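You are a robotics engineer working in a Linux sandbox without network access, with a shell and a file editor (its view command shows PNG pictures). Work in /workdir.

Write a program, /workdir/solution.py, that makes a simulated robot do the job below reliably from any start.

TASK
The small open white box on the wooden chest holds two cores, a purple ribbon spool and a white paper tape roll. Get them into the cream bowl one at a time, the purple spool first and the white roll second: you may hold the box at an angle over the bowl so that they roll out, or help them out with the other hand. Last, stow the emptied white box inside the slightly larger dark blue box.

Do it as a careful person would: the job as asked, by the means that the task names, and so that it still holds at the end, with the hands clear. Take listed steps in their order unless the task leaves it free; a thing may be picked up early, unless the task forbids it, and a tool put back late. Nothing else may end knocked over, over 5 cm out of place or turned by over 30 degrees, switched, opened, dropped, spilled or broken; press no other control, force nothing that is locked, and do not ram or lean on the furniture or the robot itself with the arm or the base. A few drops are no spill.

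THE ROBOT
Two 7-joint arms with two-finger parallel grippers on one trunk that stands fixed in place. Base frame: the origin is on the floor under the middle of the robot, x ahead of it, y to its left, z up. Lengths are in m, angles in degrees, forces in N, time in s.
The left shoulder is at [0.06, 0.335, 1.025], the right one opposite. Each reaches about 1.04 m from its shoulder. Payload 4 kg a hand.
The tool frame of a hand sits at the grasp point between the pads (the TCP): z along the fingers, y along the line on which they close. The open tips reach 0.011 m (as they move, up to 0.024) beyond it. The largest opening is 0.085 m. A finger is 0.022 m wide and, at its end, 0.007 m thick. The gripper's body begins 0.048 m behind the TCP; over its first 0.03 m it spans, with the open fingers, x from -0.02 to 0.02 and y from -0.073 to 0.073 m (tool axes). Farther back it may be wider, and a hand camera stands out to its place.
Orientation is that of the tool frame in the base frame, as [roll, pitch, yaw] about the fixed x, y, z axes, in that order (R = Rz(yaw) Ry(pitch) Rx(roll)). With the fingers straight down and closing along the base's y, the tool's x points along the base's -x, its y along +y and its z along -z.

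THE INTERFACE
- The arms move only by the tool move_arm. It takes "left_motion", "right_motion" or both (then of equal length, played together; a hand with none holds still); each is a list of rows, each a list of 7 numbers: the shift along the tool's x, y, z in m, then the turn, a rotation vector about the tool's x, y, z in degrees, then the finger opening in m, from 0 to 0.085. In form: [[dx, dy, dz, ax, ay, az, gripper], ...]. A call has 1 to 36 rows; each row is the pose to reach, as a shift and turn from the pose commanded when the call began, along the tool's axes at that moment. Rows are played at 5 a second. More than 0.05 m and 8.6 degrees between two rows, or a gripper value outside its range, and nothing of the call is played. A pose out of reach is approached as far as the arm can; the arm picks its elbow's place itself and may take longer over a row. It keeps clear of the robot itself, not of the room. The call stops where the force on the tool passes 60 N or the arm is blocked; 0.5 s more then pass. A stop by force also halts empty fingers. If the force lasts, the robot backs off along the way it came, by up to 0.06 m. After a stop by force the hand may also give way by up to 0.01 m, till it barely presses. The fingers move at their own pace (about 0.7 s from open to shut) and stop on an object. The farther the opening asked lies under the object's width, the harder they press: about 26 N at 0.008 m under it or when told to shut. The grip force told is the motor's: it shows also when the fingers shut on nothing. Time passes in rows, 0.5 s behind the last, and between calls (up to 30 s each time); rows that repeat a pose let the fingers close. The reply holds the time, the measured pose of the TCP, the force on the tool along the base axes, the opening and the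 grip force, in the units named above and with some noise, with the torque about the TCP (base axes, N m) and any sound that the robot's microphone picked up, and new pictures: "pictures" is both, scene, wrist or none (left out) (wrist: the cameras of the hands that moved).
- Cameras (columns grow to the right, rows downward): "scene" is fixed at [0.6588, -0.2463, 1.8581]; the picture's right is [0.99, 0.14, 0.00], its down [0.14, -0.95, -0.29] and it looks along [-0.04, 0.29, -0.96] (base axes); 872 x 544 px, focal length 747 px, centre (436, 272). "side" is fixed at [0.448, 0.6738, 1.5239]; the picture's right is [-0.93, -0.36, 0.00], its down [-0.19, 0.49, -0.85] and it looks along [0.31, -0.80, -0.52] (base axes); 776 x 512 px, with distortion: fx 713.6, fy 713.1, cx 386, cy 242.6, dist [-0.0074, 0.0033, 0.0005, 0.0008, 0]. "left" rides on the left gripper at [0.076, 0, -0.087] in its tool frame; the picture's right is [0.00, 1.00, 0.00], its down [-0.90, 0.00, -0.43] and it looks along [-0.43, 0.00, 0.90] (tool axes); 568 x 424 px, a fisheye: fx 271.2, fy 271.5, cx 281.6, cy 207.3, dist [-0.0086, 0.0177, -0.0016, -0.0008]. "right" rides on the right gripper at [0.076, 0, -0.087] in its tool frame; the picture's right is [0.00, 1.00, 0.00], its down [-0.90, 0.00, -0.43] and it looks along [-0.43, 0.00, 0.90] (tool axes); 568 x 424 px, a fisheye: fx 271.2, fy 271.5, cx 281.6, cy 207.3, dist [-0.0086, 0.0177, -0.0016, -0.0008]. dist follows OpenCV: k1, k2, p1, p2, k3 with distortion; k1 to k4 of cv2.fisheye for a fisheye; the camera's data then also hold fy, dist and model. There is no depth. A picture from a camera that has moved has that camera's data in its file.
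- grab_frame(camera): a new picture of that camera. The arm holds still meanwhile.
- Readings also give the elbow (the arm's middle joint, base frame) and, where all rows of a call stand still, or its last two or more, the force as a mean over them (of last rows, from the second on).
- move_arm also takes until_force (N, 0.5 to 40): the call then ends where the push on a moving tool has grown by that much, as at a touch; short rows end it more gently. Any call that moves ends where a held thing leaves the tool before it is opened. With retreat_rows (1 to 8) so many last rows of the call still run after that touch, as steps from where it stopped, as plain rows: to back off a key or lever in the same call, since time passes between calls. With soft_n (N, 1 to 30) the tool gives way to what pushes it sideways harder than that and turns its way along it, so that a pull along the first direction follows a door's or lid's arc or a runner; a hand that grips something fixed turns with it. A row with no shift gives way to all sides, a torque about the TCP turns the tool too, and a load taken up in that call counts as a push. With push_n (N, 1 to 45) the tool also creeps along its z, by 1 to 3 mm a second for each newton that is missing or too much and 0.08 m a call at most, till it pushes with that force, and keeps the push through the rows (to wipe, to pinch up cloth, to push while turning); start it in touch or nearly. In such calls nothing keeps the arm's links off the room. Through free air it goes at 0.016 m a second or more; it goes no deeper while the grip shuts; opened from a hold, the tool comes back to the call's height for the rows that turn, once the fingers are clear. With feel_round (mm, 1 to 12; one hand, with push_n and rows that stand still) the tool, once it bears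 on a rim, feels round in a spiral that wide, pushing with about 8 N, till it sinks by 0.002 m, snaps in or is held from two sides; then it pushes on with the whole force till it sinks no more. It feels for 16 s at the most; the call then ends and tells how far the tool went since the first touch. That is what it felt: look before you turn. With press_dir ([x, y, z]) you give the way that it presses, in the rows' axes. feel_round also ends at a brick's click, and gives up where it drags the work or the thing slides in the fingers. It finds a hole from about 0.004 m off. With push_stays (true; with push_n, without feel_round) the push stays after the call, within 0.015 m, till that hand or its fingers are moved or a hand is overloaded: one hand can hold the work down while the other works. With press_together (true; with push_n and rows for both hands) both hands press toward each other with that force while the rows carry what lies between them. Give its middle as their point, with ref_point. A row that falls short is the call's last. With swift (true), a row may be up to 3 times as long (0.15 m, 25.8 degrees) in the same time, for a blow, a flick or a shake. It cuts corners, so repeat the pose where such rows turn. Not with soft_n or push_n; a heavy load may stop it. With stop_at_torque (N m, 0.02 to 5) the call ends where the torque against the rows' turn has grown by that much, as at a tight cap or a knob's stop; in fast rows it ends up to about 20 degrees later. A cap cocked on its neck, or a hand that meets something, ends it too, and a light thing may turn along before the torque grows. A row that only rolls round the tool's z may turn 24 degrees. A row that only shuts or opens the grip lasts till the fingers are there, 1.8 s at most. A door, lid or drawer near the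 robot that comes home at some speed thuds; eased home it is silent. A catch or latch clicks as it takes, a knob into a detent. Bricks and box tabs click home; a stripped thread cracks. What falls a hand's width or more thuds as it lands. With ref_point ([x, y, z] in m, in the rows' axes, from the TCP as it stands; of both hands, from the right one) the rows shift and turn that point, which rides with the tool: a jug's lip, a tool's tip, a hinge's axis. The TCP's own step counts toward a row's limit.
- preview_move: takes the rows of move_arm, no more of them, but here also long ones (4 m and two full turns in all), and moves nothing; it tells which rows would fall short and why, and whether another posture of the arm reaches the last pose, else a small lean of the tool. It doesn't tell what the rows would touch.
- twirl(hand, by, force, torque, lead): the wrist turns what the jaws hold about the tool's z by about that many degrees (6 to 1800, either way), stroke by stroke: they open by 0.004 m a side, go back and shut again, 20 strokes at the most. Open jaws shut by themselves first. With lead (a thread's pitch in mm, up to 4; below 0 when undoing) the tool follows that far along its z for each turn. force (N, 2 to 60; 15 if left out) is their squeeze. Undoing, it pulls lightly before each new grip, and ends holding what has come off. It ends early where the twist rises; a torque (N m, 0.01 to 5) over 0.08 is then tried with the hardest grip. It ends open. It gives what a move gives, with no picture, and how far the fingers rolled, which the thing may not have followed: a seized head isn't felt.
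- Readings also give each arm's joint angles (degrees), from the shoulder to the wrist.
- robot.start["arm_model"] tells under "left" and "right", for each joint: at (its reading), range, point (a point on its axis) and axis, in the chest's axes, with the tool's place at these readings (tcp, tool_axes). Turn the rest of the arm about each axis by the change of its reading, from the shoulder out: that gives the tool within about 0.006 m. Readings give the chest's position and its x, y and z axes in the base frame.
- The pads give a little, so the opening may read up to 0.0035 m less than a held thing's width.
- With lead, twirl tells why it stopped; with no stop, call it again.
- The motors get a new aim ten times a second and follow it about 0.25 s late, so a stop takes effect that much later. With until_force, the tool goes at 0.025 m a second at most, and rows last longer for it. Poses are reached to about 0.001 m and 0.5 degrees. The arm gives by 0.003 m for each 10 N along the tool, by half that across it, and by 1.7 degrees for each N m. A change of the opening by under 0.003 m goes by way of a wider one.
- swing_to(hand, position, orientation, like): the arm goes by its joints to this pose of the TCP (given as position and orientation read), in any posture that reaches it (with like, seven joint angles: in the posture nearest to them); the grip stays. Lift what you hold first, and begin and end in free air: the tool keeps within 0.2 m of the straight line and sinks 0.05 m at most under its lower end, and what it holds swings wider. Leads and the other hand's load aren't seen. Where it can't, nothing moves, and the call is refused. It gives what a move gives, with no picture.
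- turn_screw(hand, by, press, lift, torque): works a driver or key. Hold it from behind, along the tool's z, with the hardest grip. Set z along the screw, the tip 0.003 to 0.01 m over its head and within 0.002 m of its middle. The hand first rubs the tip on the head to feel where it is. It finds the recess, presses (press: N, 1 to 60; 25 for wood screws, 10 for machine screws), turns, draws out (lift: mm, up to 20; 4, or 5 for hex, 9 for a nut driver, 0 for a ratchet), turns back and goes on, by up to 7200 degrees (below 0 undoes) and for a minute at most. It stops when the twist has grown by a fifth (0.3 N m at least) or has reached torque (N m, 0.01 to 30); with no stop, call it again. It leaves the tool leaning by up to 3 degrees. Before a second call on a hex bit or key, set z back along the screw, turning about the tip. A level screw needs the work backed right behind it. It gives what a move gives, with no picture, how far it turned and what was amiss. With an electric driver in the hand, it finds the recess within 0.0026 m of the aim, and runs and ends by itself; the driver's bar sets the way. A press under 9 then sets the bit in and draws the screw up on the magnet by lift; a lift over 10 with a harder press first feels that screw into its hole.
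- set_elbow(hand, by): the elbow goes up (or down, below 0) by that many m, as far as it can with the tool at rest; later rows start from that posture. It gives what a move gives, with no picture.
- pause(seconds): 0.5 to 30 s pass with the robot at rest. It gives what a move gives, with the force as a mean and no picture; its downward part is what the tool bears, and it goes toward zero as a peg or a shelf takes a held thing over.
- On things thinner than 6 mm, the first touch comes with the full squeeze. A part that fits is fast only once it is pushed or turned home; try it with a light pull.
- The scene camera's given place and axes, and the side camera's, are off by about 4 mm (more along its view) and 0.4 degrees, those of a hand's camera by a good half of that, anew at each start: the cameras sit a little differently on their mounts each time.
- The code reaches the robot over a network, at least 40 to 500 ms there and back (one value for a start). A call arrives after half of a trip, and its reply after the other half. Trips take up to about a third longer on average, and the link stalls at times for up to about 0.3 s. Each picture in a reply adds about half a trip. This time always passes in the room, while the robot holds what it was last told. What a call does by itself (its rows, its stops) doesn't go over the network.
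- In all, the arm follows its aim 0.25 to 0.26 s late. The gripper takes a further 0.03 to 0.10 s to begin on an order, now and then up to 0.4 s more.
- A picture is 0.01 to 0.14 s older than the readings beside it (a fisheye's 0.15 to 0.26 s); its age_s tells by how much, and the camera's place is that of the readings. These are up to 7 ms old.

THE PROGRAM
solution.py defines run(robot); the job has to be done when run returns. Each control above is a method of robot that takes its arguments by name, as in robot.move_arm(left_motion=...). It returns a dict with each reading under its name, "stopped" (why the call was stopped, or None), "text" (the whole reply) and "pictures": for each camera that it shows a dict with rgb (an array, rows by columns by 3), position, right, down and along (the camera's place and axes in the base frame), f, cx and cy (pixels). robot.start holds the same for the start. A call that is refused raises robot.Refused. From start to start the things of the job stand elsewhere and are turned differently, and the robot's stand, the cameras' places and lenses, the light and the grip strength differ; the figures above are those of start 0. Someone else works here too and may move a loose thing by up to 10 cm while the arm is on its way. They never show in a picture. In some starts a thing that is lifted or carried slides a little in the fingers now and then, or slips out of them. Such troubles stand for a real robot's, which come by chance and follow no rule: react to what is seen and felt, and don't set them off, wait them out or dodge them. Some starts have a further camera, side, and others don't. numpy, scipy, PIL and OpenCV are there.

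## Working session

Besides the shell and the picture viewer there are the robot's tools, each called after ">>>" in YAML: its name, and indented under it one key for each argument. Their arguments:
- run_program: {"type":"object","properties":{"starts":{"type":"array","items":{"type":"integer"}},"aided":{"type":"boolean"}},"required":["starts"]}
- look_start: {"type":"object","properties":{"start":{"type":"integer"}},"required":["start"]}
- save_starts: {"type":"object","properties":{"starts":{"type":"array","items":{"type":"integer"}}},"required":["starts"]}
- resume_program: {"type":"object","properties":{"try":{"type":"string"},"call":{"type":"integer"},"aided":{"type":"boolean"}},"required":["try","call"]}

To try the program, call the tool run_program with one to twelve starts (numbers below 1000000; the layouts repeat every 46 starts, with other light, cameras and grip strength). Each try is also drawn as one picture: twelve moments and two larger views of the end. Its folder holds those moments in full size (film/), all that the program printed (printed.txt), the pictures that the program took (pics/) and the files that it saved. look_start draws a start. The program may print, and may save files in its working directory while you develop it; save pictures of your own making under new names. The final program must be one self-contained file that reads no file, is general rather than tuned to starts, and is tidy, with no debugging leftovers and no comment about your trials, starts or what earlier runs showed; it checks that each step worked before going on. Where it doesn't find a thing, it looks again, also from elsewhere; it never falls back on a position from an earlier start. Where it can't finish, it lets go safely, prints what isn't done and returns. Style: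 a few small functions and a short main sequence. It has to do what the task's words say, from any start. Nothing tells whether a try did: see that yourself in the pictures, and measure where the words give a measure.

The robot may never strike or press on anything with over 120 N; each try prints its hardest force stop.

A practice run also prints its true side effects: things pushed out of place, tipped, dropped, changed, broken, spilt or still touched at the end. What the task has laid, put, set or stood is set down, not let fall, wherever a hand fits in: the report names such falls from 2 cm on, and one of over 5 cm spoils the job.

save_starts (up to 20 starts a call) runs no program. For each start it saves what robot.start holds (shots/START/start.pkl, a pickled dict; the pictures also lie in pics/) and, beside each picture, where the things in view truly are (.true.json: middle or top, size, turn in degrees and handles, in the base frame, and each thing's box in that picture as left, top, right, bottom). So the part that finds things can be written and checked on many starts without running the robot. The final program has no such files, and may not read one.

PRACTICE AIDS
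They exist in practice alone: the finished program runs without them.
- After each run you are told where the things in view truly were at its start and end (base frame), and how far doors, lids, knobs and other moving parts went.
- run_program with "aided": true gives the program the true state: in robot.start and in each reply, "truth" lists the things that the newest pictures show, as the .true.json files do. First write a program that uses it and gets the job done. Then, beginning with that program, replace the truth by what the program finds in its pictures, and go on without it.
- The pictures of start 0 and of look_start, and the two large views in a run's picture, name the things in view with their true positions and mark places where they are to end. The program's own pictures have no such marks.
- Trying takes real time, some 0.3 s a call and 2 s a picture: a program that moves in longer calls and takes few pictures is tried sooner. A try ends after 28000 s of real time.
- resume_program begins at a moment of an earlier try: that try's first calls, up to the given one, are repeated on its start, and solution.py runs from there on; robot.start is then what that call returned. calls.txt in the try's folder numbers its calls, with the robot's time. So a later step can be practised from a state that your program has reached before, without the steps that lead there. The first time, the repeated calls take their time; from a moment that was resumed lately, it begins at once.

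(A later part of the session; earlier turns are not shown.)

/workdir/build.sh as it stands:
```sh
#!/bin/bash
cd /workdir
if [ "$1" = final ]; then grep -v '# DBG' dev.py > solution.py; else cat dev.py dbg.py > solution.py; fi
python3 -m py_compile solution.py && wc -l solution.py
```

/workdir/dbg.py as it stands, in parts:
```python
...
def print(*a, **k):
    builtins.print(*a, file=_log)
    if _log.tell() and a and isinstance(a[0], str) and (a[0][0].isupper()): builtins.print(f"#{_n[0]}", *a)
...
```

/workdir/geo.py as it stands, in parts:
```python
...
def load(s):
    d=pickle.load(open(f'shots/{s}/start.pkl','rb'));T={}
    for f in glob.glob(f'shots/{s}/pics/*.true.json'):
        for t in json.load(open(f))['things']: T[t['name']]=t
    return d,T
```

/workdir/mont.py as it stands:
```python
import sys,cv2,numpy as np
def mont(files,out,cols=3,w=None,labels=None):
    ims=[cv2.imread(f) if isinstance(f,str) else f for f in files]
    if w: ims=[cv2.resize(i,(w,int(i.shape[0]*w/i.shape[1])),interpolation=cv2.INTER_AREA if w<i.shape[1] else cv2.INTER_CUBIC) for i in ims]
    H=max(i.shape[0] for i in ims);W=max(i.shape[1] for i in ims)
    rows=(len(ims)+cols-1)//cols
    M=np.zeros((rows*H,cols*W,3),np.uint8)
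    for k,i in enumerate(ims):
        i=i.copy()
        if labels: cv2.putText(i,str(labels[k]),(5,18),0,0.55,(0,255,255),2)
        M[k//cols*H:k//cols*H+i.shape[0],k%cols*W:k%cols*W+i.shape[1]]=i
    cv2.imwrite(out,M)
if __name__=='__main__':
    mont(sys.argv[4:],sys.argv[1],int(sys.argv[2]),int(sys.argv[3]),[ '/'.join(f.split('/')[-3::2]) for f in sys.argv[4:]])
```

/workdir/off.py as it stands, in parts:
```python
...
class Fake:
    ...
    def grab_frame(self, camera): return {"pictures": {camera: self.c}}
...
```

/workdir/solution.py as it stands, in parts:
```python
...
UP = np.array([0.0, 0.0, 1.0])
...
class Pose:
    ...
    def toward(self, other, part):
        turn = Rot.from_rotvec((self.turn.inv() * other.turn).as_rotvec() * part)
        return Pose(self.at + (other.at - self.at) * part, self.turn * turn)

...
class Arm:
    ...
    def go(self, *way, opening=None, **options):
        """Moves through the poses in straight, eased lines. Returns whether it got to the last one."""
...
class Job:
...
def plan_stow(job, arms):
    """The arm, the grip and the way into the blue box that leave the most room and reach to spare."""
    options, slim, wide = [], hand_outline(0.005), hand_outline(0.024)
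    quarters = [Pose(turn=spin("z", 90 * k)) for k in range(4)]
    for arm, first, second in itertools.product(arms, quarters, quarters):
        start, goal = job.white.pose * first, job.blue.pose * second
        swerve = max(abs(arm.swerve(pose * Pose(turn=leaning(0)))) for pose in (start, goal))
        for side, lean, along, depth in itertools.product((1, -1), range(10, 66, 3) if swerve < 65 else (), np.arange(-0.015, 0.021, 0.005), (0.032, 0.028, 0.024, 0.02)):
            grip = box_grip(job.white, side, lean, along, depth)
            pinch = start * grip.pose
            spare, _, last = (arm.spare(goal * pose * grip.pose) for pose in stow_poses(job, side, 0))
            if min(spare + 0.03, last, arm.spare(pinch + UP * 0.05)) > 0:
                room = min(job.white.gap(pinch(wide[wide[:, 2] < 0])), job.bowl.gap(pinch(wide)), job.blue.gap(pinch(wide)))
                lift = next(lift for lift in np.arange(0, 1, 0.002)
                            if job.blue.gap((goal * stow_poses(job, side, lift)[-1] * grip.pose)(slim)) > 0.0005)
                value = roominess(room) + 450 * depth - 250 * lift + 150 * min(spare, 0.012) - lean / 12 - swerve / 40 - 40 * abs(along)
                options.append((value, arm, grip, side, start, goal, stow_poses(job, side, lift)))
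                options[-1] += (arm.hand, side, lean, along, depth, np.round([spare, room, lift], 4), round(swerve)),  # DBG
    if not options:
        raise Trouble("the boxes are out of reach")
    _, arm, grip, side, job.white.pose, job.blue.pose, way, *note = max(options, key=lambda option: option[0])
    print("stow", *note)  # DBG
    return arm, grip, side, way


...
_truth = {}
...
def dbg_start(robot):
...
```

```bash
cd /workdir; for s in 92; do echo == $s; grep -v '^  fit' runs/020_start$s/log.txt | grep -B7 -A2 slipped | cut -c1-260; done; echo == 95; awk '/^stow/{f=1} f' runs/020_start95/log.txt | cut -c1-200 | head -120
```

```text
== 92
mv#55 t156.0 r [ 0.788 -0.062  1.09 ] e[0 0 3] 0.2 F[-0.6, -0.6, -0.5] o0.0856 g0.0 j4:26 
mv#57 t158.2 r [ 0.809 -0.116  1.086] e[ 3  1 -1] 0.3 F[-0.1, -0.1, 0.3] o0.0856 g0.0 j4:26 
stow ('right', 1, 25, np.float64(3.469446951953614e-18), 0.032, array([0.0167, 0.0105, 0.    ]), 37)
mv#59 t165.5 r [0.615 0.156 1.015] e[ 0 -1 -1] 0.4 F[-0.4, 0.9, 0.0] o0.0239 g0.0 j4:39 
mv#61 t171.7 r [0.63  0.157 0.936] e[-2 -1  0] 0.2 F[-0.5, 0.3, -0.1] o0.0239 g0.1 j4:46 4
mv#62 t173.6 r [0.63  0.157 0.937] e[-1 -1  0] 0.2 F[0.0, 0.3, 0.8] o0.0028 g28.4 j4:45 
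mv#63 t176.1 r [0.635 0.153 1.083] e[-163  290    0] 48.2 F[1.1, -0.1, 0.5] o0.0001 g26.3 j4:28  stopped in row 9 (right hand): the held thing left the tool; the commanded pose is now the measured one
Trouble: the white box slipped out of the fingers
mv#64 t177.7 r [0.633 0.155 1.083] e[-1  2  0] 0.3 F[0.0, -0.4, -0.2] o0.004 g0.2 j4:28 
mv#65 t179.8 r [0.632 0.153 1.119] e[-2  0  1] 0.4 F[0.2, -0.3, -0.2] o0.004 g0.0 j4:28 
== 95
stow ('right', 1, 28, np.float64(3.469446951953614e-18), 0.032, array([0.0195, 0.0105, 0.    ]), 35)
mv#54 t141.5 l [0.38  0.301 1.149] e[ 0  0 -1] 0.3 F[0.0, -0.1, 0.6] o0.0853 g0.0 j4:102 
mv#55 t146.2 r [ 0.83  -0.056  1.081] e[-1  1  1] 0.1 F[0.1, -0.3, 0.0] o0.0851 g0.1 j4:32 
mv#57 t148.1 r [ 0.848 -0.11   1.081] e[0 0 1] 0.2 F[-0.1, -0.1, 0.0] o0.0851 g0.1 j4:32 
  fit#58 find/recognise blue box v0.74 [ 0.902 -0.058  0.919] tilt 11.2 yaw 42 
stow ('right', 1, 28, np.float64(3.469446951953614e-18), 0.032, array([0.0174, 0.0105, 0.    ]), 35)
mv#59 t154.2 r [0.658 0.157 1.017] e[-1  0  0] 0.3 F[0.9, 0.2, 0.9] o0.0242 g0.0 j4:28 
  fit#60 pick/confirm white box v0.69 [0.69  0.102 0.899] tilt 0.8 yaw -0 
  fit#60 pick/confirm white box v0.69 [0.69  0.102 0.899] tilt 0.8 yaw -0 
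mv#61 t160.2 r [0.68  0.159 0.937] e[1 0 0] 0.2 F[-0.7, 0.6, 0.5] o0.0242 g0.1 j4:34 4
mv#62 t161.9 r [0.68  0.159 0.937] e[0 0 1] 0.3 F[0.2, -0.2, 1.3] o0.0027 g38.2 j4:34 
mv#63 t164.2 r [0.68  0.158 1.083] e[-162  281   -6] 42.5 F[0.1, 0.6, 0.1] o0.0 g33.1 j4:27  stopped in row 8 (right hand): the held thing left the tool; the commanded pose is now the measured one
Trouble: the white box slipped out of the fingers
mv#64 t165.7 r [0.68  0.158 1.082] e[0 0 0] 0.0 F[-0.1, -0.2, 0.2] o0.0019 g0.1 j4:27 
mv#65 t167.7 r [0.679 0.158 1.118] e[-1  0  1] 0.2 F[0.5, -0.2, 0.0] o0.0019 g0.0 j4:27 
mv#66 t170.4 r [0.655 0.113 1.03 ] e[1 0 0] 0.2 F[0.2, -0.5, 0.2] o0.0849 g0.1 j4:34 
mv#68 t172.3 r [0.686 0.066 1.03 ] e[-1  1 -1] 0.2 F[0.5, -1.0, -0.6] o0.0849 g0.0 j4:35 
  fit#69 find/recognise white box v0.53 [0.687 0.124 0.894] tilt 0.0 yaw 1 
  fit#69 find/recognise white box v0.65 [0.689 0.121 0.898] tilt 2.4 yaw 0 
stow ('right', 1, 28, np.float64(-0.0049999999999999975), 0.032, array([0.0218, 0.0095, 0.    ]), 36)
mv#70 t179.6 r [ 0.832 -0.058  1.08 ] e[ 1 -1  0] 0.2 F[0.4, -0.5, -0.1] o0.0849 g0.0 j4:32 
mv#72 t181.6 r [ 0.849 -0.112  1.079] e[ 0 -1 -1] 0.2 F[0.0, 0.6, -0.1] o0.0849 g0.0 j4:32 
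  fit#73 find/recognise blue box v0.75 [ 0.902 -0.057  0.919] tilt 11.2 yaw 42 
stow ('right', 1, 28, np.float64(-0.0049999999999999975), 0.032, array([0.0204, 0.0095, 0.    ]), 36)
mv#74 t187.7 r [0.65  0.178 1.015] e[0 0 0] 0.3 F[-0.2, -0.1, -0.2] o0.0237 g0.0 j4:28 
  fit#75 pick/confirm white box v0.69 [0.689 0.122 0.898] tilt 2.4 yaw 1 
  fit#75 pick/confirm white box v0.69 [0.689 0.122 0.898] tilt 2.4 yaw 1 
mv#76 t193.5 r [0.67  0.18  0.943] e[-2  1  9] 0.4 F[-0.1, -1.0, 1.1] o0.0237 g0.0 j4:34 4 stopped in row 7 (right hand): the force on the tool changed by as much as was asked; the commanded pose now 
Trouble: the fingers met something on their way to the white box
mv#77 t195.1 r [0.67  0.18  0.943] e[0 0 0] 0.1 F[0.6, 0.1, -0.1] o0.0337 g0.0 j4:34 
mv#78 t197.2 r [0.669 0.18  1.014] e[ 0  0 -1] 0.2 F[0.5, -0.2, 0.0] o0.0337 g0.1 j4:26 
mv#79 t200.1 r [0.651 0.133 1.03 ] e[-1  1 -1] 0.2 F[0.3, 0.3, -0.6] o0.0855 g0.1 j4:31 
mv#81 t202.2 r [0.687 0.084 1.031] e[-1  0  0] 0.2 F[0.5, -0.1, 0.2] o0.0855 g0.1 j4:30 
  fit#82 find/recognise white box v0.53 [0.687 0.123 0.894] tilt 0.0 yaw 1 
  fit#82 find/recognise white box v0.66 [0.688 0.122 0.898] tilt 0.7 yaw 1 
stow ('right', 1, 31, np.float64(-0.0049999999999999975), 0.032, array([0.0355, 0.0078, 0.    ]), 35)
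mv#83 t209.0 r [ 0.828 -0.051  1.079] e[-1  0 -1] 0.2 F[0.7, -0.2, 0.5] o0.0855 g0.1 j4:33 
mv#85 t211.0 r [ 0.847 -0.107  1.08 ] e[-1  0  1] 0.3 F[0.5, -0.9, 0.1] o0.0855 g0.0 j4:33 
  fit#86 find/recognise blue box v0.75 [ 0.902 -0.057  0.92 ] tilt 10.9 yaw 42 
stow ('right', 1, 31, np.float64(-0.0049999999999999975), 0.032, array([0.034 , 0.0078, 0.    ]), 35)
mv#87 t216.9 r [0.65  0.177 1.015] e[ 1 -1  0] 0.3 F[0.5, 0.5, -0.4] o0.024 g0.1 j4:29 
  fit#88 pick/confirm white box v0.71 [0.688 0.122 0.898] tilt 0.7 yaw 0 
  fit#88 pick/confirm white box v0.71 [0.688 0.122 0.898] tilt 0.7 yaw 0 
mv#89 t222.6 r [0.67  0.179 0.944] e[-2 -1  8] 0.2 F[-0.6, 0.5, 0.2] o0.024 g0.0 j4:34 4 stopped in row 6 (right hand): the force on the tool changed by as much as was asked; the commanded pose now li
Trouble: the fingers met something on their way to the white box
mv#90 t224.2 r [0.669 0.18  0.943] e[ 0  1 -1] 0.3 F[-2.5, -0.2, -1.2] o0.0338 g0.4 j4:33 
mv#91 t226.3 r [0.67  0.178 1.014] e[ 0 -1 -1] 0.2 F[-0.1, -1.2, -0.7] o0.0338 g0.0 j4:26 
mv#92 t229.0 r [0.655 0.132 1.031] e[0 1 0] 0.1 F[0.2, 0.6, -0.9] o0.085 g0.1 j4:29 
mv#94 t231.1 r [0.691 0.081 1.031] e[ 1 -1  0] 0.2 F[-0.5, 0.6, 0.8] o0.085 g0.1 j4:28 
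  fit#95 find/recognise white box v0.53 [0.687 0.124 0.894] tilt 0.0 yaw 1 
  fit#95 find/recognise white box v0.67 [0.688 0.122 0.897] tilt 0.5 yaw 1 
stow ('right', 1, 31, np.float64(-0.0049999999999999975), 0.032, array([0.034 , 0.0078, 0.    ]), 35)
mv#96 t238.2 r [ 0.828 -0.049  1.082] e[-1  0  2] 0.2 F[-0.5, -0.5, 0.8] o0.085 g0.1 j4:32 
mv#98 t240.3 r [ 0.849 -0.11   1.081] e[0 1 1] 0.2 F[-0.2, 0.5, 0.2] o0.085 g0.1 j4:32 
  fit#99 find/recognise blue box v0.74 [ 0.902 -0.057  0.92 ] tilt 11.0 yaw 42 
stow ('right', 1, 31, np.float64(-0.0049999999999999975), 0.032, array([0.0344, 0.0078, 0.    ]), 35)
mv#100 t246.4 r [0.648 0.179 1.014] e[-1  0  0] 0.1 F[-0.4, 1.0, 0.2] o0.0236 g0.0 j4:29 
  fit#101 pick/confirm white box v0.71 [0.688 0.121 0.897] tilt 0.5 yaw 0 
  fit#101 pick/confirm white box v0.71 [0.688 0.121 0.897] tilt 0.5 yaw 0 
mv#102 t252.4 r [0.669 0.179 0.937] e[-2  1  3] 0.3 F[-0.4, -0.2, -0.4] o0.0236 g0.0 j4:35 4 stopped in row 7 (right hand): the force on the tool changed by as much as was asked; the commanded pose no
mv#103 t253.9 r [0.669 0.179 0.937] e[0 0 0] 0.1 F[0.5, 0.4, -0.5] o0.0027 g38.2 j4:35 
mv#104 t257.8 r [ 0.774 -0.018  1.093] e[-61 110   3] 15.1 F[0.0, -0.4, 1.0] o0.0 g35.1 j4:56  heard: thud stopped in row 17 (right hand): the held thing left the tool; the commanded pose is now the m
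Trouble: the white box slipped out of the fingers
mv#105 t259.4 r [ 0.775 -0.019  1.09 ] e[ 1 -1 -3] 0.3 F[-0.3, -1.0, 0.3] o0.0021 g0.1 j4:56 
mv#106 t261.3 r [ 0.776 -0.019  1.125] e[ 1 -1 -2] 0.2 F[0.7, 0.3, 0.1] o0.0021 g0.1 j4:50 
mv#107 t263.0 r [ 0.772 -0.048  1.085] e[ 0  1 -1] 0.5 F[0.2, -1.4, 1.5] o0.0843 g0.2 j4:32 
mv#109 t265.0 r [ 0.794 -0.104  1.085] e[ 2 -1 -1] 0.5 F[0.9, 0.3, -0.1] o0.0843 g0.0 j4:31 
  fit#110 find/recognise white box v0.34 [ 0.802 -0.152  0.894] tilt 0.0 yaw -47 
  fit#110 find/recognise white box v0.31 [ 0.906 -0.039  0.952] tilt 36.3 yaw 44 
mv#111 t272.8 r [ 0.379 -0.3    1.15 ] e[-1  2  0] 0.1 F[1.0, -0.2, 0.3] o0.0843 g0.0 j4:102 
  fit#112 search/recognise white box v0.78 [0.72  0.117 0.894] tilt 0.0 yaw 1 
mv#113 t279.2 r [0.681 0.123 1.029] e[0 0 0] 0.4 F[1.6, -0.2, 0.3] o0.0843 g0.0 j4:32 
mv#115 t281.4 r [0.716 0.074 1.027] e[ 0  0 -2] 0.1 F[-0.6, -0.3, 0.5] o0.0843 g0.0 j4:33 
  fit#116 find/recognise white box v0.54 [0.72  0.123 0.894] tilt 0.0 yaw 1 
  fit#116 find/recognise white box v0.63 [0.719 0.121 0.898] tilt 1.5 yaw 1 
stow ('right', 1, 34, np.float64(3.469446951953614e-18), 0.032, array([0.0449, 0.0092, 0.    ]), 34)
mv#117 t287.9 r [ 0.831 -0.051  1.079] e[ 1  0 -1] 0.2 F[0.8, -0.5, 0.1] o0.0843 g0.0 j4:31 
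mv#119 t290.1 r [ 0.848 -0.11   1.078] e[ 0  0 -2] 0.2 F[0.4, 0.1, -0.4] o0.0843 g0.1 j4:32 
  fit#120 find/recognise blue box v0.74 [ 0.902 -0.057  0.919] tilt 11.3 yaw 42 
stow ('right', 1, 34, np.float64(3.469446951953614e-18), 0.032, array([0.0466, 0.0092, 0.    ]), 34)
mv#121 t296.1 r [0.68  0.176 1.015] e[1 0 0] 0.3 F[-0.8, -0.6, -0.7] o0.0243 g0.1 j4:31 
  fit#122 pick/confirm white box v0.68 [0.719 0.121 0.898] tilt 1.5 yaw 1 
  fit#122 pick/confirm white box v0.68 [0.719 0.121 0.898] tilt 1.5 yaw 1 
mv#123 t301.4 r [0.698 0.177 0.955] e[-6 -1 19] 0.4 F[0.1, -0.4, 0.1] o0.0243 g0.0 j4:35 4 stopped in row 5 (right hand): the force on the tool changed by as much as was asked; the commanded pose now 
Trouble: the fingers met something on their way to the white box
mv#124 t302.9 r [0.7   0.172 0.954] e[ 2 -5 -1] 0.1 F[-1.5, -5.5, 0.6] o0.0336 g0.1 j4:36 
mv#125 t304.8 r [0.697 0.178 1.016] e[-2  3  1] 0.5 F[0.0, 0.3, 0.0] o0.0346 g0.0 j4:25 
mv#126 t307.4 r [0.679 0.127 1.03 ] e[0 1 1] 0.3 F[0.0, 0.9, 0.2] o0.0853 g0.0 j4:34 
mv#128 t309.3 r [0.71  0.083 1.029] e[0 1 0] 0.4 F[0.5, -1.4, 0.3] o0.0853 g0.0 j4:32 
  fit#129 find/recognise white box v0.52 [0.718 0.123 0.894] tilt 0.0 yaw 0 
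  fit#129 find/recognise white box v0.63 [0.719 0.121 0.898] tilt 1.2 yaw 1 
stow ('right', 1, 28, np.float64(3.469446951953614e-18), 0.032, array([0.0167, 0.0105, 0.    ]), 56)
mv#130 t316.1 r [ 0.83  -0.049  1.08 ] e[1 0 0] 0.3 F[0.0, 0.5, -0.2] o0.0853 g0.1 j4:32 
mv#132 t318.2 r [ 0.85  -0.113  1.08 ] e[0 0 0] 0.3 F[-0.6, 0.2, -0.6] o0.0853 g0.2 j4:32 
  fit#133 find/recognise blue box v0.74 [ 0.902 -0.057  0.92 ] tilt 11.2 yaw 42 
stow ('right', 1, 28, np.float64(3.469446951953614e-18), 0.032, array([0.0156, 0.0105, 0.    ]), 56)
mv#134 t324.8 r [0.661 0.09  1.014] e[0 1 0] 0.2 F[0.3, -0.3, 0.2] o0.0241 g0.1 j4:30 
  fit#135 pick/confirm white box v0.66 [0.717 0.119 0.898] tilt 1.2 yaw 91 
  fit#135 pick/confirm white box v0.66 [0.717 0.12  0.898] tilt 1.2 yaw 91 
mv#136 t330.6 r [0.658 0.109 0.933] e[-1  1 -1] 0.3 F[-0.9, -0.5, 0.4] o0.0241 g0.1 j4:41 4
mv#137 t332.3 r [0.658 0.109 0.934] e[-1  1  0] 0.2 F[-0.5, -0.5, 0.7] o0.0027 g38.6 j4:40 
mv#138 t336.9 r [ 0.843 -0.123  1.089] e[1 0 1] 0.3 F[-0.5, 1.0, -0.1] o0.0027 g38.6 j4:29 
  fit#139 stow/measure_load white box v0.62 [ 0.893 -0.152  1.05 ] tilt 10.5 yaw 42 
  fit#139 stow/confirm blue box v0.63 [ 0.902 -0.058  0.92 ] tilt 11.2 yaw 43 
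  fit#139 stow/confirm blue box v0.63 [ 0.902 -0.058  0.92 ] tilt 11.2 yaw 43 
mv#140 t340.4 r [ 0.833 -0.041  1.074] e[1 1 1] 0.3 F[-0.4, 0.1, 0.2] o0.0027 g38.5 j4:33 
  fit#141 stow/measure_load white box v0.62 [ 0.882 -0.069  1.037] tilt 11.9 yaw 43 
mv#142 t342.5 r [ 0.834 -0.042  1.074] e[-1  0  0] 0.3 F[0.0, 0.6, -0.3] o0.0027 g38.2 j4:30 
mv#143 t347.8 r [ 0.858 -0.04   0.976] e[-1 -3 16] 0.5 F[-0.2, 1.2, 0.9] o0.0027 g38.4 j4:26 3 stopped in row 9 (right hand): the force on the tool changed by as much as was asked; the commanded pose 
short [-0.    -0.002  0.004]
mv#145 t349.5 r [ 0.857 -0.039  0.976] e[-1  1  0] 0.3 F[-0.3, 0.5, 0.4] o0.0065 g0.2 j4:26 
mv#146 t351.4 r [ 0.852 -0.044  1.014] e[-1  0 -1] 0.2 F[-0.1, 0.3, 0.5] o0.0065 g0.1 j4:22 
mv#147 t356.3 r [ 0.38  -0.301  1.151] e[0 1 1] 0.3 F[-1.0, 0.1, 0.7] o0.0849 g0.1 j4:101 
Not done: stow the white box in the blue one
```

View /workdir/runs/020_start95/film.png

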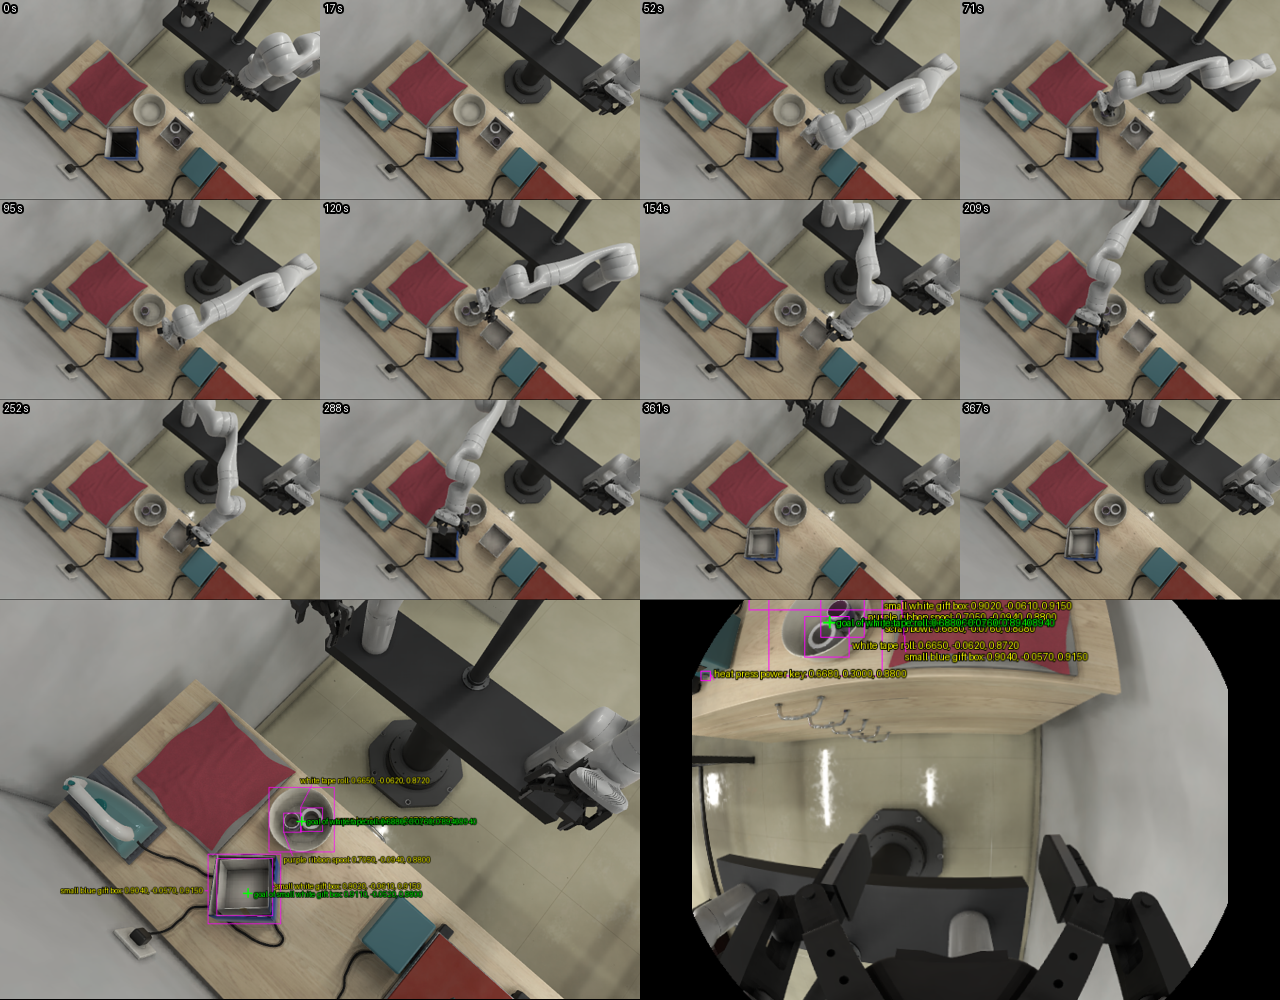

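```bash
cd /workdir; for d in runs/01[2358]_* runs/020_*; do echo "$(grep '^stow' $d/log.txt | sed -n 2p | sed 's/np.float64([^)]*)//; s/array.*\])//' | tr -d "(),'" ) $(grep -c 'box slipped' $d/log.txt) ${d#runs/}"; done | awk '{k=$2" "$3; n[k]++; s[k]+=($(NF-1)>0); l[k]=l[k]" "$4} END{for(k in n) print k, n[k], "slips", s[k], "leans", l[k]}'; echo == 97; awk '/^grip/{c++} c>=2' runs/020_start97/log.txt | cut -c1-170 | head -48; ls runs/020_start95/pics | tail -50 | tr '\n' ' '
```

```text
left 1 10 slips 0 leans  61 46 58 31 37 34 43 46 37 58
right -1 11 slips 0 leans  22 31 34 34 37 34 49 31 34 34 37
left -1 13 slips 0 leans  31 46 52 49 40 28 55 40 52 46 52 28 37
right 1 18 slips 3 leans  25 37 55 28 28 49 25 31 16 55 40 22 52 28 25 55 28 49
== 97
grip right -0.0014 0.026 0.0122 6 -18
mv#36 t93.9 r [0.608 0.095 0.985] e[1 0 0] 0.2 F[-0.9, 0.0, 1.3] o0.0245 g0.0 j4:27 
  fit#37 pick/confirm white roll v0.75 [0.618 0.076 0.872] tilt 0.0 yaw 0 
  fit#37 pick/confirm white roll v0.75 [0.618 0.076 0.872] tilt 0.0 yaw 0 
mv#38 t99.4 r [0.608 0.096 0.918] e[-2  0 30] 0.1 F[-0.2, -0.7, -0.2] o0.0245 g0.1 j4:39 4 stopped in row 6 (right hand): the force on the tool changed by as much as was 
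Trouble: the fingers met something on their way to the white roll
mv#39 t100.8 r [0.608 0.096 0.918] e[0 0 0] 0.0 F[-0.1, 0.2, 0.2] o0.0355 g0.0 j4:39 
mv#40 t103.0 r [0.609 0.096 1.016] e[1 0 1] 0.2 F[0.6, -0.4, 0.1] o0.0355 g0.2 j4:24 
mv#41 t104.8 r [0.581 0.09  1.032] e[1 0 1] 0.4 F[-0.4, 1.0, 0.1] o0.085 g0.1 j4:60 
mv#43 t106.5 r [0.618 0.039 1.03 ] e[ 1 -1 -1] 0.3 F[0.4, 0.2, -0.3] o0.085 g0.0 j4:60 
  fit#44 find/recognise white roll v0.77 [0.619 0.077 0.872] tilt 0.0 yaw 0 
  fit#44 notice/recognise white box v0.49 [0.644 0.101 0.894] tilt 0.0 yaw 0 
  fit#44 notice/recognise white box v0.67 [0.642 0.099 0.898] tilt 1.6 yaw 0 
grip left 0.0012 0.018 0.0122 0 -17
mv#45 t117.4 r [ 0.38  -0.3    1.151] e[0 1 1] 0.3 F[-1.4, -0.6, 0.4] o0.085 g0.0 j4:102 
mv#46 t120.9 l [0.634 0.096 0.984] e[ 1  2 -1] 0.3 F[0.3, 0.8, -0.3] o0.0243 g0.1 j4:46 
  fit#47 pick/confirm white roll v0.69 [0.623 0.077 0.872] tilt 0.0 yaw 0 
  fit#47 pick/confirm white roll v0.69 [0.623 0.077 0.872] tilt 0.0 yaw 0 
mv#48 t127.2 l [0.638 0.096 0.912] e[ 1  1 16] 0.4 F[0.2, 0.2, -1.2] o0.0243 g0.0 j4:54 4 stopped in row 6 (left hand): the force on the tool changed by as much as was as
Trouble: the fingers met something on their way to the white roll
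mv#49 t128.6 l [0.638 0.095 0.912] e[0 0 1] 0.0 F[0.0, 0.7, 0.6] o0.0344 g0.0 j4:54 
mv#50 t130.8 l [0.637 0.096 1.016] e[-1  0  1] 0.1 F[-0.1, 0.0, -0.5] o0.0344 g0.1 j4:39 
mv#51 t132.8 l [0.612 0.11  1.031] e[0 0 0] 0.2 F[0.2, -0.6, 0.8] o0.0851 g0.1 j4:78 
mv#53 t134.3 l [0.589 0.061 1.032] e[-1  1  1] 0.3 F[0.6, -0.9, 0.3] o0.0851 g0.1 j4:79 
  fit#54 find/recognise white roll v0.70 [0.624 0.079 0.872] tilt 0.0 yaw 0 
  fit#54 notice/recognise white box v0.49 [0.648 0.102 0.894] tilt 0.0 yaw 0 
  fit#54 notice/recognise white box v0.66 [0.646 0.101 0.903] tilt 1.6 yaw -0 
grip left -0.0014 0.026 0.0122 0 2
mv#55 t142.7 l [0.632 0.1   0.985] e[0 0 0] 0.1 F[-0.3, -0.4, -0.7] o0.0241 g0.1 j4:48 
  fit#56 pick/confirm white roll v0.72 [0.624 0.079 0.872] tilt 0.0 yaw 0 
  fit#56 pick/confirm white roll v0.72 [0.624 0.078 0.872] tilt 0.0 yaw 0 
mv#57 t149.6 l [0.632 0.1   0.888] e[1 1 1] 0.2 F[0.4, 0.4, 1.9] o0.0241 g0.0 j4:59 4
mv#58 t151.2 l [0.632 0.099 0.888] e[0 0 0] 0.2 F[0.0, 0.1, 0.2] o0.011 g33.9 j4:59 
down -6.4
mv#59 t153.2 l [0.632 0.098 1.014] e[ 0 -1 -1] 0.1 F[-0.1, 0.6, -0.7] o0.011 g33.5 j4:43 
mv#60 t155.6 l [ 0.616 -0.081  1.016] e[-1  0  1] 0.3 F[-0.4, -0.2, -0.8] o0.011 g33.4 j4:25 
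  fit#61 move_core/recognise bowl v0.48 [ 0.647 -0.092  0.888] tilt 0.0 yaw 0 
mv#62 t157.6 l [ 0.617 -0.08   0.965] e[0 1 1] 0.2 F[0.2, -0.1, -0.5] o0.011 g34.0 j4:34 
mv#63 t161.2 l [ 0.617 -0.081  0.894] e[ 0  0 -1] 0.2 F[1.3, 0.6, 0.3] o0.011 g34.4 j4:44 2.5
mv#64 t163.0 l [ 0.617 -0.081  0.894] e[0 0 0] 0.1 F[-0.3, -0.5, 0.4] o0.017 g0.1 j4:44 
mv#65 t165.2 l [ 0.615 -0.079  1.014] e[ 1  0 -1] 0.4 F[-0.2, 0.3, 0.1] o0.017 g0.0 j4:26 
mv#66 t167.5 l [ 0.613 -0.068  1.03 ] e[0 0 0] 0.3 F[0.0, 0.0, -0.4] o0.0852 g0.1 j4:56 
mv#68 t169.1 l [ 0.58  -0.109  1.031] e[0 0 0] 0.2 F[0.0, -0.2, 0.5] o0.0852 g0.0 j4:57 
  fit#69 find/recognise white roll v0.64 [ 0.621 -0.104  0.872] tilt 0.0 yaw 0 
  fit#69 notice/recognise bowl v0.48 [ 0.644 -0.096  0.888] tilt 0.0 yaw 0 
  fit#69 notice/recognise purple spool v0.70 [ 0.673 -0.083  0.88 ] tilt 0.0 yaw 0 
mv#70 t177.8 l [0.635 0.133 1.029] e[ 0  0 -2] 0.4 F[1.2, -0.6, -0.5] o0.0852 g0.0 j4:76 
mv#72 t179.4 l [0.614 0.084 1.031] e[-1  0  0] 0.2 F[0.4, 0.5, 0.1] o0.0852 g0.0 j4:76 
109_right.json 109_right.png 111_right.json 111_right.png 117_right.json 117_right.png 119_right.json 119_right.png 122_right.json 122_right.png 124_right.json 124_right.png 126_right.json 126_right.png 134_right.json 134_right.png 136_right.json 136_right.png 139_scene.json 139_scene.png 141_right.json 141_right.png 143_right.json 143_right.png 146_right.json 146_right.png 148_right.json 148_right.png 150_right.json 150_right.png 156_right.json 156_right.png 158_right.json 158_right.png 160_right.json 160_right.png 162_right.json 162_right.png 165_right.json 165_right.png 169_right.json 169_right.png 171_right.json 171_right.png 175_right.json 175_right.png 181_scene.json 181_scene.png 183_scene.json 183_scene.png 
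```

```bash
cd /workdir; python3 - <<'E'
import json,glob
for s in (0,3):
    for f in glob.glob(f'shots/{s}/**/*scene.true.json',recursive=True):
        d=json.load(open(f))
        d=d if isinstance(d,list) else d.get('things',d)
        for t in d: print(s,{k:v for k,v in t.items() if k in('name','centre','top','size','yaw')})
E
python3 mont.py v/a.png 2 640 runs/020_start95/fit_075_*.jpg runs/020_start95/fit_122_*.jpg runs/020_start97/fit_037_*.jpg runs/020_start97/fit_047_*.jpg
```

```text
0 {'name': 'purple ribbon spool', 'centre': [0.667, 0.127, 0.88], 'size': [0.044, 0.044, 0.052], 'yaw': 180.0}
0 {'name': 'scrap bowl', 'centre': [0.599, -0.077, 0.888], 'size': [0.166, 0.162, 0.076], 'yaw': -5.0}
0 {'name': 'white tape roll', 'centre': [0.618, 0.078, 0.872], 'size': [0.057, 0.057, 0.037], 'yaw': 180.0}
0 {'name': 'small white gift box', 'centre': [0.64, 0.1, 0.894], 'size': [0.118, 0.118, 0.087], 'yaw': 180.0}
0 {'name': 'small blue gift box', 'centre': [0.839, -0.076, 0.911], 'size': [0.144, 0.144, 0.107], 'yaw': 49.0}
0 {'name': 'heat press power key', 'centre': [0.618, 0.3, 0.88]}
3 {'name': 'purple ribbon spool', 'centre': [0.717, 0.127, 0.88], 'size': [0.044, 0.044, 0.052], 'yaw': 180.0}
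3 {'name': 'scrap bowl', 'centre': [0.692, -0.079, 0.888], 'size': [0.166, 0.162, 0.076], 'yaw': -81.0}
3 {'name': 'white tape roll', 'centre': [0.668, 0.078, 0.872], 'size': [0.057, 0.057, 0.037], 'yaw': 180.0}
3 {'name': 'small white gift box', 'centre': [0.69, 0.1, 0.894], 'size': [0.118, 0.118, 0.087], 'yaw': 180.0}
3 {'name': 'small blue gift box', 'centre': [0.903, -0.06, 0.916], 'size': [0.144, 0.144, 0.107], 'yaw': -138.0}
```

View /workdir/v/a.png

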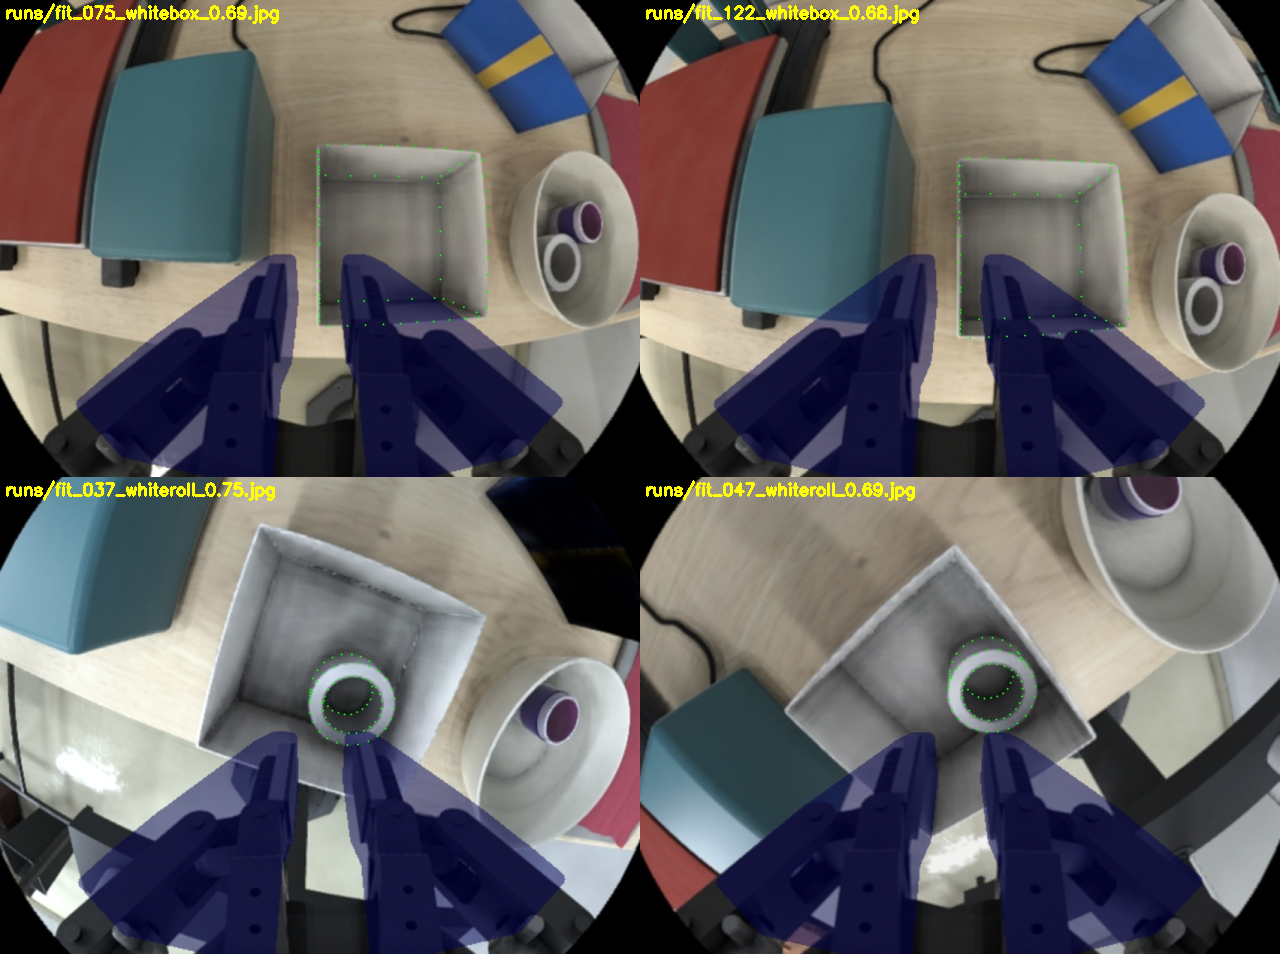

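```bash
cd /workdir; ./build.sh; sed -i 's/for side, lean, along, depth in itertools.product((1, -1), range(10/for side, lean, along, depth in itertools.product((-1,), range(10/' solution.py; grep -c 'product((-1,)' solution.py
```

```text
794 solution.py
1
```

>>> run_program:
  starts: [92,95,24]
  aided: true

```text
start 92: the program ran to its end; ended at 216 s after 79 calls; force stops 0; side effects: none; picture: runs/021_start92/film.png
truly, at the start (base frame, m): purple ribbon spool middle [0.667, 0.127, 0.88], turned 180.0 degrees; scrap bowl middle [0.599, -0.077, 0.888], turned -5.0 degrees; white tape roll middle [0.618, 0.078, 0.872], turned 180.0 degrees; small white gift box middle [0.64, 0.1, 0.894], turned 180.0 degrees; small blue gift box middle [0.839, -0.076, 0.911], turned 49.0 degrees; red wrapping cloth middle [0.704, -0.353, 0.863], its own corners [[0.544, -0.186, 0.862], [0.54, -0.49, 0.866], [0.846, -0.507, 0.864], [0.851, -0.202, 0.863]], 100% lying open; felted pressing board middle [0.703, -0.35, 0.856], turned -90.0 degrees
truly, at the end (base frame, m): purple ribbon spool middle [0.618, -0.092, 0.88], turned -134.0 degrees; scrap bowl middle [0.594, -0.073, 0.888], turned -5.0 degrees; white tape roll middle [0.575, -0.058, 0.872], turned 136.0 degrees; small white gift box middle [0.838, -0.073, 0.913], turned 136.0 degrees; small blue gift box middle [0.838, -0.074, 0.91], turned 50.0 degrees; heat press power key middle [0.618, 0.3, 0.88], slid to -0.0 (shut 0.0, open 0.002); red wrapping cloth middle [0.704, -0.353, 0.863], its own corners [[0.544, -0.186, 0.862], [0.54, -0.49, 0.866], [0.846, -0.507, 0.864], [0.851, -0.202, 0.863]], 100% lying open; felted pressing board middle [0.703, -0.35, 0.856], turned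 -90.0 degrees
truly, parts that move: heat press power key slides from 0 (shut) to 2 (open) mm: -0 at the start, -0 to -0 on the way, -0 at the end; top paper chest drawer slides from 0 (shut) to 453 (open) mm: 0 at the start, 0 to 0 on the way, 0 at the end; heat press lid turns from 0 (shut) to 55 (open) degrees: 54.9 at the start, 54.9 to 54.9 on the way, 54.9 at the end; second paper chest drawer slides from 0 (shut) to 453 (open) mm: 0 at the start, 0 to 0 on the way, 0 at the end; iron heat dial turns from 0 (shut) to 270 (open) degrees: 0 at the start, 0 to 0 on the way, 0 at the end
#79 Done.

start 95: the program ran to its end; ended at 207 s after 80 calls; force stops 0; side effects: none; picture: runs/021_start95/film.png
truly, at the start (base frame, m): purple ribbon spool middle [0.717, 0.127, 0.88], turned 180.0 degrees; scrap bowl middle [0.692, -0.079, 0.888], turned -81.0 degrees; white tape roll middle [0.668, 0.078, 0.872], turned 180.0 degrees; small white gift box middle [0.69, 0.1, 0.894], turned 180.0 degrees; small blue gift box middle [0.903, -0.06, 0.916], turned -138.0 degrees; heat press power key middle [0.668, 0.3, 0.88], slid to -0.0 (shut 0.0, open 0.002)
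truly, at the end (base frame, m): purple ribbon spool middle [0.707, -0.094, 0.88], turned -130.0 degrees; scrap bowl middle [0.685, -0.079, 0.888], turned -80.0 degrees; white tape roll middle [0.66, -0.075, 0.872], turned 169.0 degrees; small white gift box middle [0.896, -0.059, 0.914], turned -142.0 degrees; small blue gift box middle [0.903, -0.056, 0.915], turned -142.0 degrees; heat press power key middle [0.668, 0.3, 0.88], slid to -0.0 (shut 0.0, open 0.002)
truly, parts that move: heat press power key slides from 0 (shut) to 2 (open) mm: -0 at the start, -0 to -0 on the way, -0 at the end; top paper chest drawer slides from 0 (shut) to 453 (open) mm: 0 at the start, 0 to 0 on the way, 0 at the end; heat press lid turns from 0 (shut) to 55 (open) degrees: 54.9 at the start, 54.9 to 54.9 on the way, 54.9 at the end; second paper chest drawer slides from 0 (shut) to 453 (open) mm: 0 at the start, 0 to 0 on the way, 0 at the end; iron heat dial turns from 0 (shut) to 270 (open) degrees: 0 at the start, 0 to 0 on the way, 0 at the end
#80 Done.

start 24: the program ran to its end; ended at 212 s after 79 calls; force stops 0; side effects: none; picture: runs/021_start24/film.png
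truly, at the start (base frame, m): purple ribbon spool middle [0.667, 0.077, 0.88], turned 180.0 degrees; scrap bowl middle [0.64, -0.14, 0.888], turned 180.0 degrees; white tape roll middle [0.618, 0.028, 0.872], turned 180.0 degrees; small white gift box middle [0.64, 0.05, 0.894], turned 180.0 degrees; small blue gift box middle [0.832, -0.097, 0.908], turned -131.0 degrees; heat press power key middle [0.618, 0.25, 0.88], slid to -0.0 (shut 0.0, open 0.002)
truly, at the end (base frame, m): purple ribbon spool middle [0.659, -0.156, 0.88], turned -129.0 degrees; scrap bowl middle [0.639, -0.139, 0.888], turned -180.0 degrees; white tape roll middle [0.62, -0.122, 0.872], turned 163.0 degrees; small white gift box middle [0.828, -0.094, 0.902], turned 138.0 degrees; small blue gift box middle [0.828, -0.097, 0.904], turned -130.0 degrees; heat press power key middle [0.618, 0.25, 0.88], slid to -0.0 (shut 0.0, open 0.002); red wrapping cloth middle [0.705, -0.402, 0.863], its own corners [[0.544, -0.235, 0.862], [0.54, -0.54, 0.866], [0.846, -0.557, 0.864], [0.852, -0.252, 0.863]], 100% lying open; felted pressing board middle [0.703, -0.4, 0.856], turned -90.0 degrees
truly, parts that move: heat press power key slides from 0 (shut) to 2 (open) mm: -0 at the start, -0 to -0 on the way, -0 at the end; top paper chest drawer slides from 0 (shut) to 453 (open) mm: 0 at the start, 0 to 0 on the way, 0 at the end; heat press lid turns from 0 (shut) to 55 (open) degrees: 54.9 at the start, 54.9 to 54.9 on the way, 54.9 at the end; second paper chest drawer slides from 0 (shut) to 453 (open) mm: 0 at the start, 0 to 0 on the way, 0 at the end; iron heat dial turns from 0 (shut) to 270 (open) degrees: 0 at the start, 0 to 0 on the way, 0 at the end
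#79 Done.
```

```bash
cd /workdir; sed -n 72,90p runs/020_start92/calls.txt | cut -c1-300; ls runs/020_start92/film; grep -v '^  fit' runs/020_start92/log.txt | sed -n '/mv#63/,$p' | cut -c1-200 | head -30; grep 'fit#69' runs/020_start92/log.txt
```

```text
72 191.4 s move_arm
73 191.7 s grab_frame
74 198.3 s move_arm
75 198.7 s grab_frame
76 200.8 s move_arm
77 201.1 s grab_frame
78 208.2 s move_arm
79 208.6 s grab_frame
80 214.4 s move_arm
81 216.2 s move_arm
82 221.3 s move_arm
83 221.7 s grab_frame
84 225.4 s move_arm
85 225.8 s grab_frame
86 228.0 s move_arm
87 233.3 s move_arm
88 233.7 s grab_frame
89 235.4 s move_arm
90 237.5 s move_arm
00_0s.png
01_18s.png
02_32s.png
03_62s.png
04_82s.png
05_108s.png
06_121s.png
07_152s.png
08_189s.png
09_226s.png
10_257s.png
11_263s.png
mv#63 t176.1 r [0.635 0.153 1.083] e[-163  290    0] 48.2 F[1.1, -0.1, 0.5] o0.0001 g26.3 j4:28  stopped in row 9 (right hand): the held thing left the tool; the commanded pose is now the measured one
Trouble: the white box slipped out of the fingers
mv#64 t177.7 r [0.633 0.155 1.083] e[-1  2  0] 0.3 F[0.0, -0.4, -0.2] o0.004 g0.2 j4:28 
mv#65 t179.8 r [0.632 0.153 1.119] e[-2  0  1] 0.4 F[0.2, -0.3, -0.2] o0.004 g0.0 j4:28 
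mv#66 t182.5 r [0.611 0.11  1.03 ] e[ 1  1 -1] 0.4 F[0.0, 0.4, -0.3] o0.0852 g0.0 j4:50 
mv#68 t184.9 r [0.647 0.06  1.03 ] e[-1  2 -1] 0.4 F[0.0, -1.0, -0.6] o0.0852 g0.1 j4:50 
mv#70 t189.1 r [0.606 0.17  1.03 ] e[ 0  2 -1] 0.2 F[-0.4, -0.9, -0.1] o0.0852 g0.0 j4:35 
mv#72 t191.4 r [0.643 0.124 1.03 ] e[-1  2 -1] 0.3 F[1.1, 1.1, 0.4] o0.0852 g0.1 j4:36 
stow ('right', 1, 25, np.float64(3.469446951953614e-18), 0.032, array([0.0167, 0.0105, 0.    ]), 48)
mv#74 t198.3 r [ 0.787 -0.067  1.086] e[-1  0  0] 0.3 F[-0.3, 0.5, -0.2] o0.0852 g0.1 j4:36 
mv#76 t200.8 r [ 0.807 -0.124  1.085] e[0 0 0] 0.3 F[0.0, 1.2, 0.2] o0.0852 g0.0 j4:35 
stow ('right', 1, 25, np.float64(3.469446951953614e-18), 0.032, array([0.0164, 0.0105, 0.    ]), 48)
mv#78 t208.2 r [0.583 0.132 1.013] e[ 0 -1  2] 0.2 F[0.0, 0.0, 0.4] o0.0242 g0.0 j4:47 
mv#80 t214.4 r [0.582 0.153 0.933] e[1 0 3] 0.2 F[0.1, -0.6, -0.1] o0.0242 g0.0 j4:54 4
mv#81 t216.2 r [0.582 0.153 0.934] e[0 1 2] 0.3 F[-0.9, 0.0, -0.2] o0.0029 g28.4 j4:54 
mv#82 t221.3 r [ 0.797 -0.136  1.086] e[-2 -2 -1] 0.1 F[1.4, 0.1, -0.3] o0.0029 g28.2 j4:25 
mv#84 t225.4 r [ 0.779 -0.051  1.071] e[ 3 -1 -1] 0.4 F[0.4, 0.3, -0.9] o0.0029 g28.4 j4:32 
mv#86 t228.0 r [ 0.775 -0.051  1.072] e[ 0 -1 -1] 0.3 F[0.3, -0.9, -1.4] o0.0029 g28.7 j4:36 
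mv#87 t233.3 r [ 0.792 -0.054  0.972] e[-2 -1 13] 0.3 F[-1.1, 1.7, 1.0] o0.0029 g28.7 j4:33 3 stopped in row 9 (right hand): the force on the tool changed by as much as was asked; the commanded pose n
short [-0.001 -0.     0.001]
mv#89 t235.4 r [ 0.792 -0.056  0.972] e[ 0 -1  0] 0.3 F[0.1, -0.2, 0.6] o0.0063 g0.0 j4:33 
mv#90 t237.5 r [ 0.79  -0.056  1.015] e[1 1 0] 0.2 F[0.0, 0.5, -0.2] o0.0063 g0.0 j4:26 
mv#91 t240.1 r [ 0.792 -0.068  1.085] e[0 0 0] 0.3 F[-0.6, 1.0, -0.6] o0.0853 g0.1 j4:33 
mv#93 t242.4 r [ 0.809 -0.122  1.085] e[-1  1  0] 0.3 F[0.1, -0.5, -0.7] o0.0853 g0.1 j4:34 
within [ 0.006 -0.001 -0.008] 4.0
mv#95 t251.7 r [ 0.38  -0.302  1.151] e[0 0 1] 0.3 F[0.6, -1.0, -0.6] o0.0853 g0.1 j4:102 
Done.
  fit#69 find/recognise white box v0.67 [0.642 0.159 0.894] tilt 0.0 yaw -1 
```

```bash
cd /workdir; ./build.sh; cat >> solution.py <<'E'

def run(robot):
    dbg_start(robot)
    job = Job(robot); arm = job.arms[1]; arm.opening = 0
    top = arm.aim + UP * 0.15
    a = arm.aim
    for k in range(1, 7):
        arm.go(a.toward(top, k / 6))
        r = robot.grab_frame(camera="right"); robot.grab_frame(camera="scene")
        t = _truth["small white gift box"]
        print("Step", k, np.round(arm.pose.at, 3), arm.fingers_apart, t["centre"], t["yaw"], t["tilt"])
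E
```

```text
794 solution.py
```

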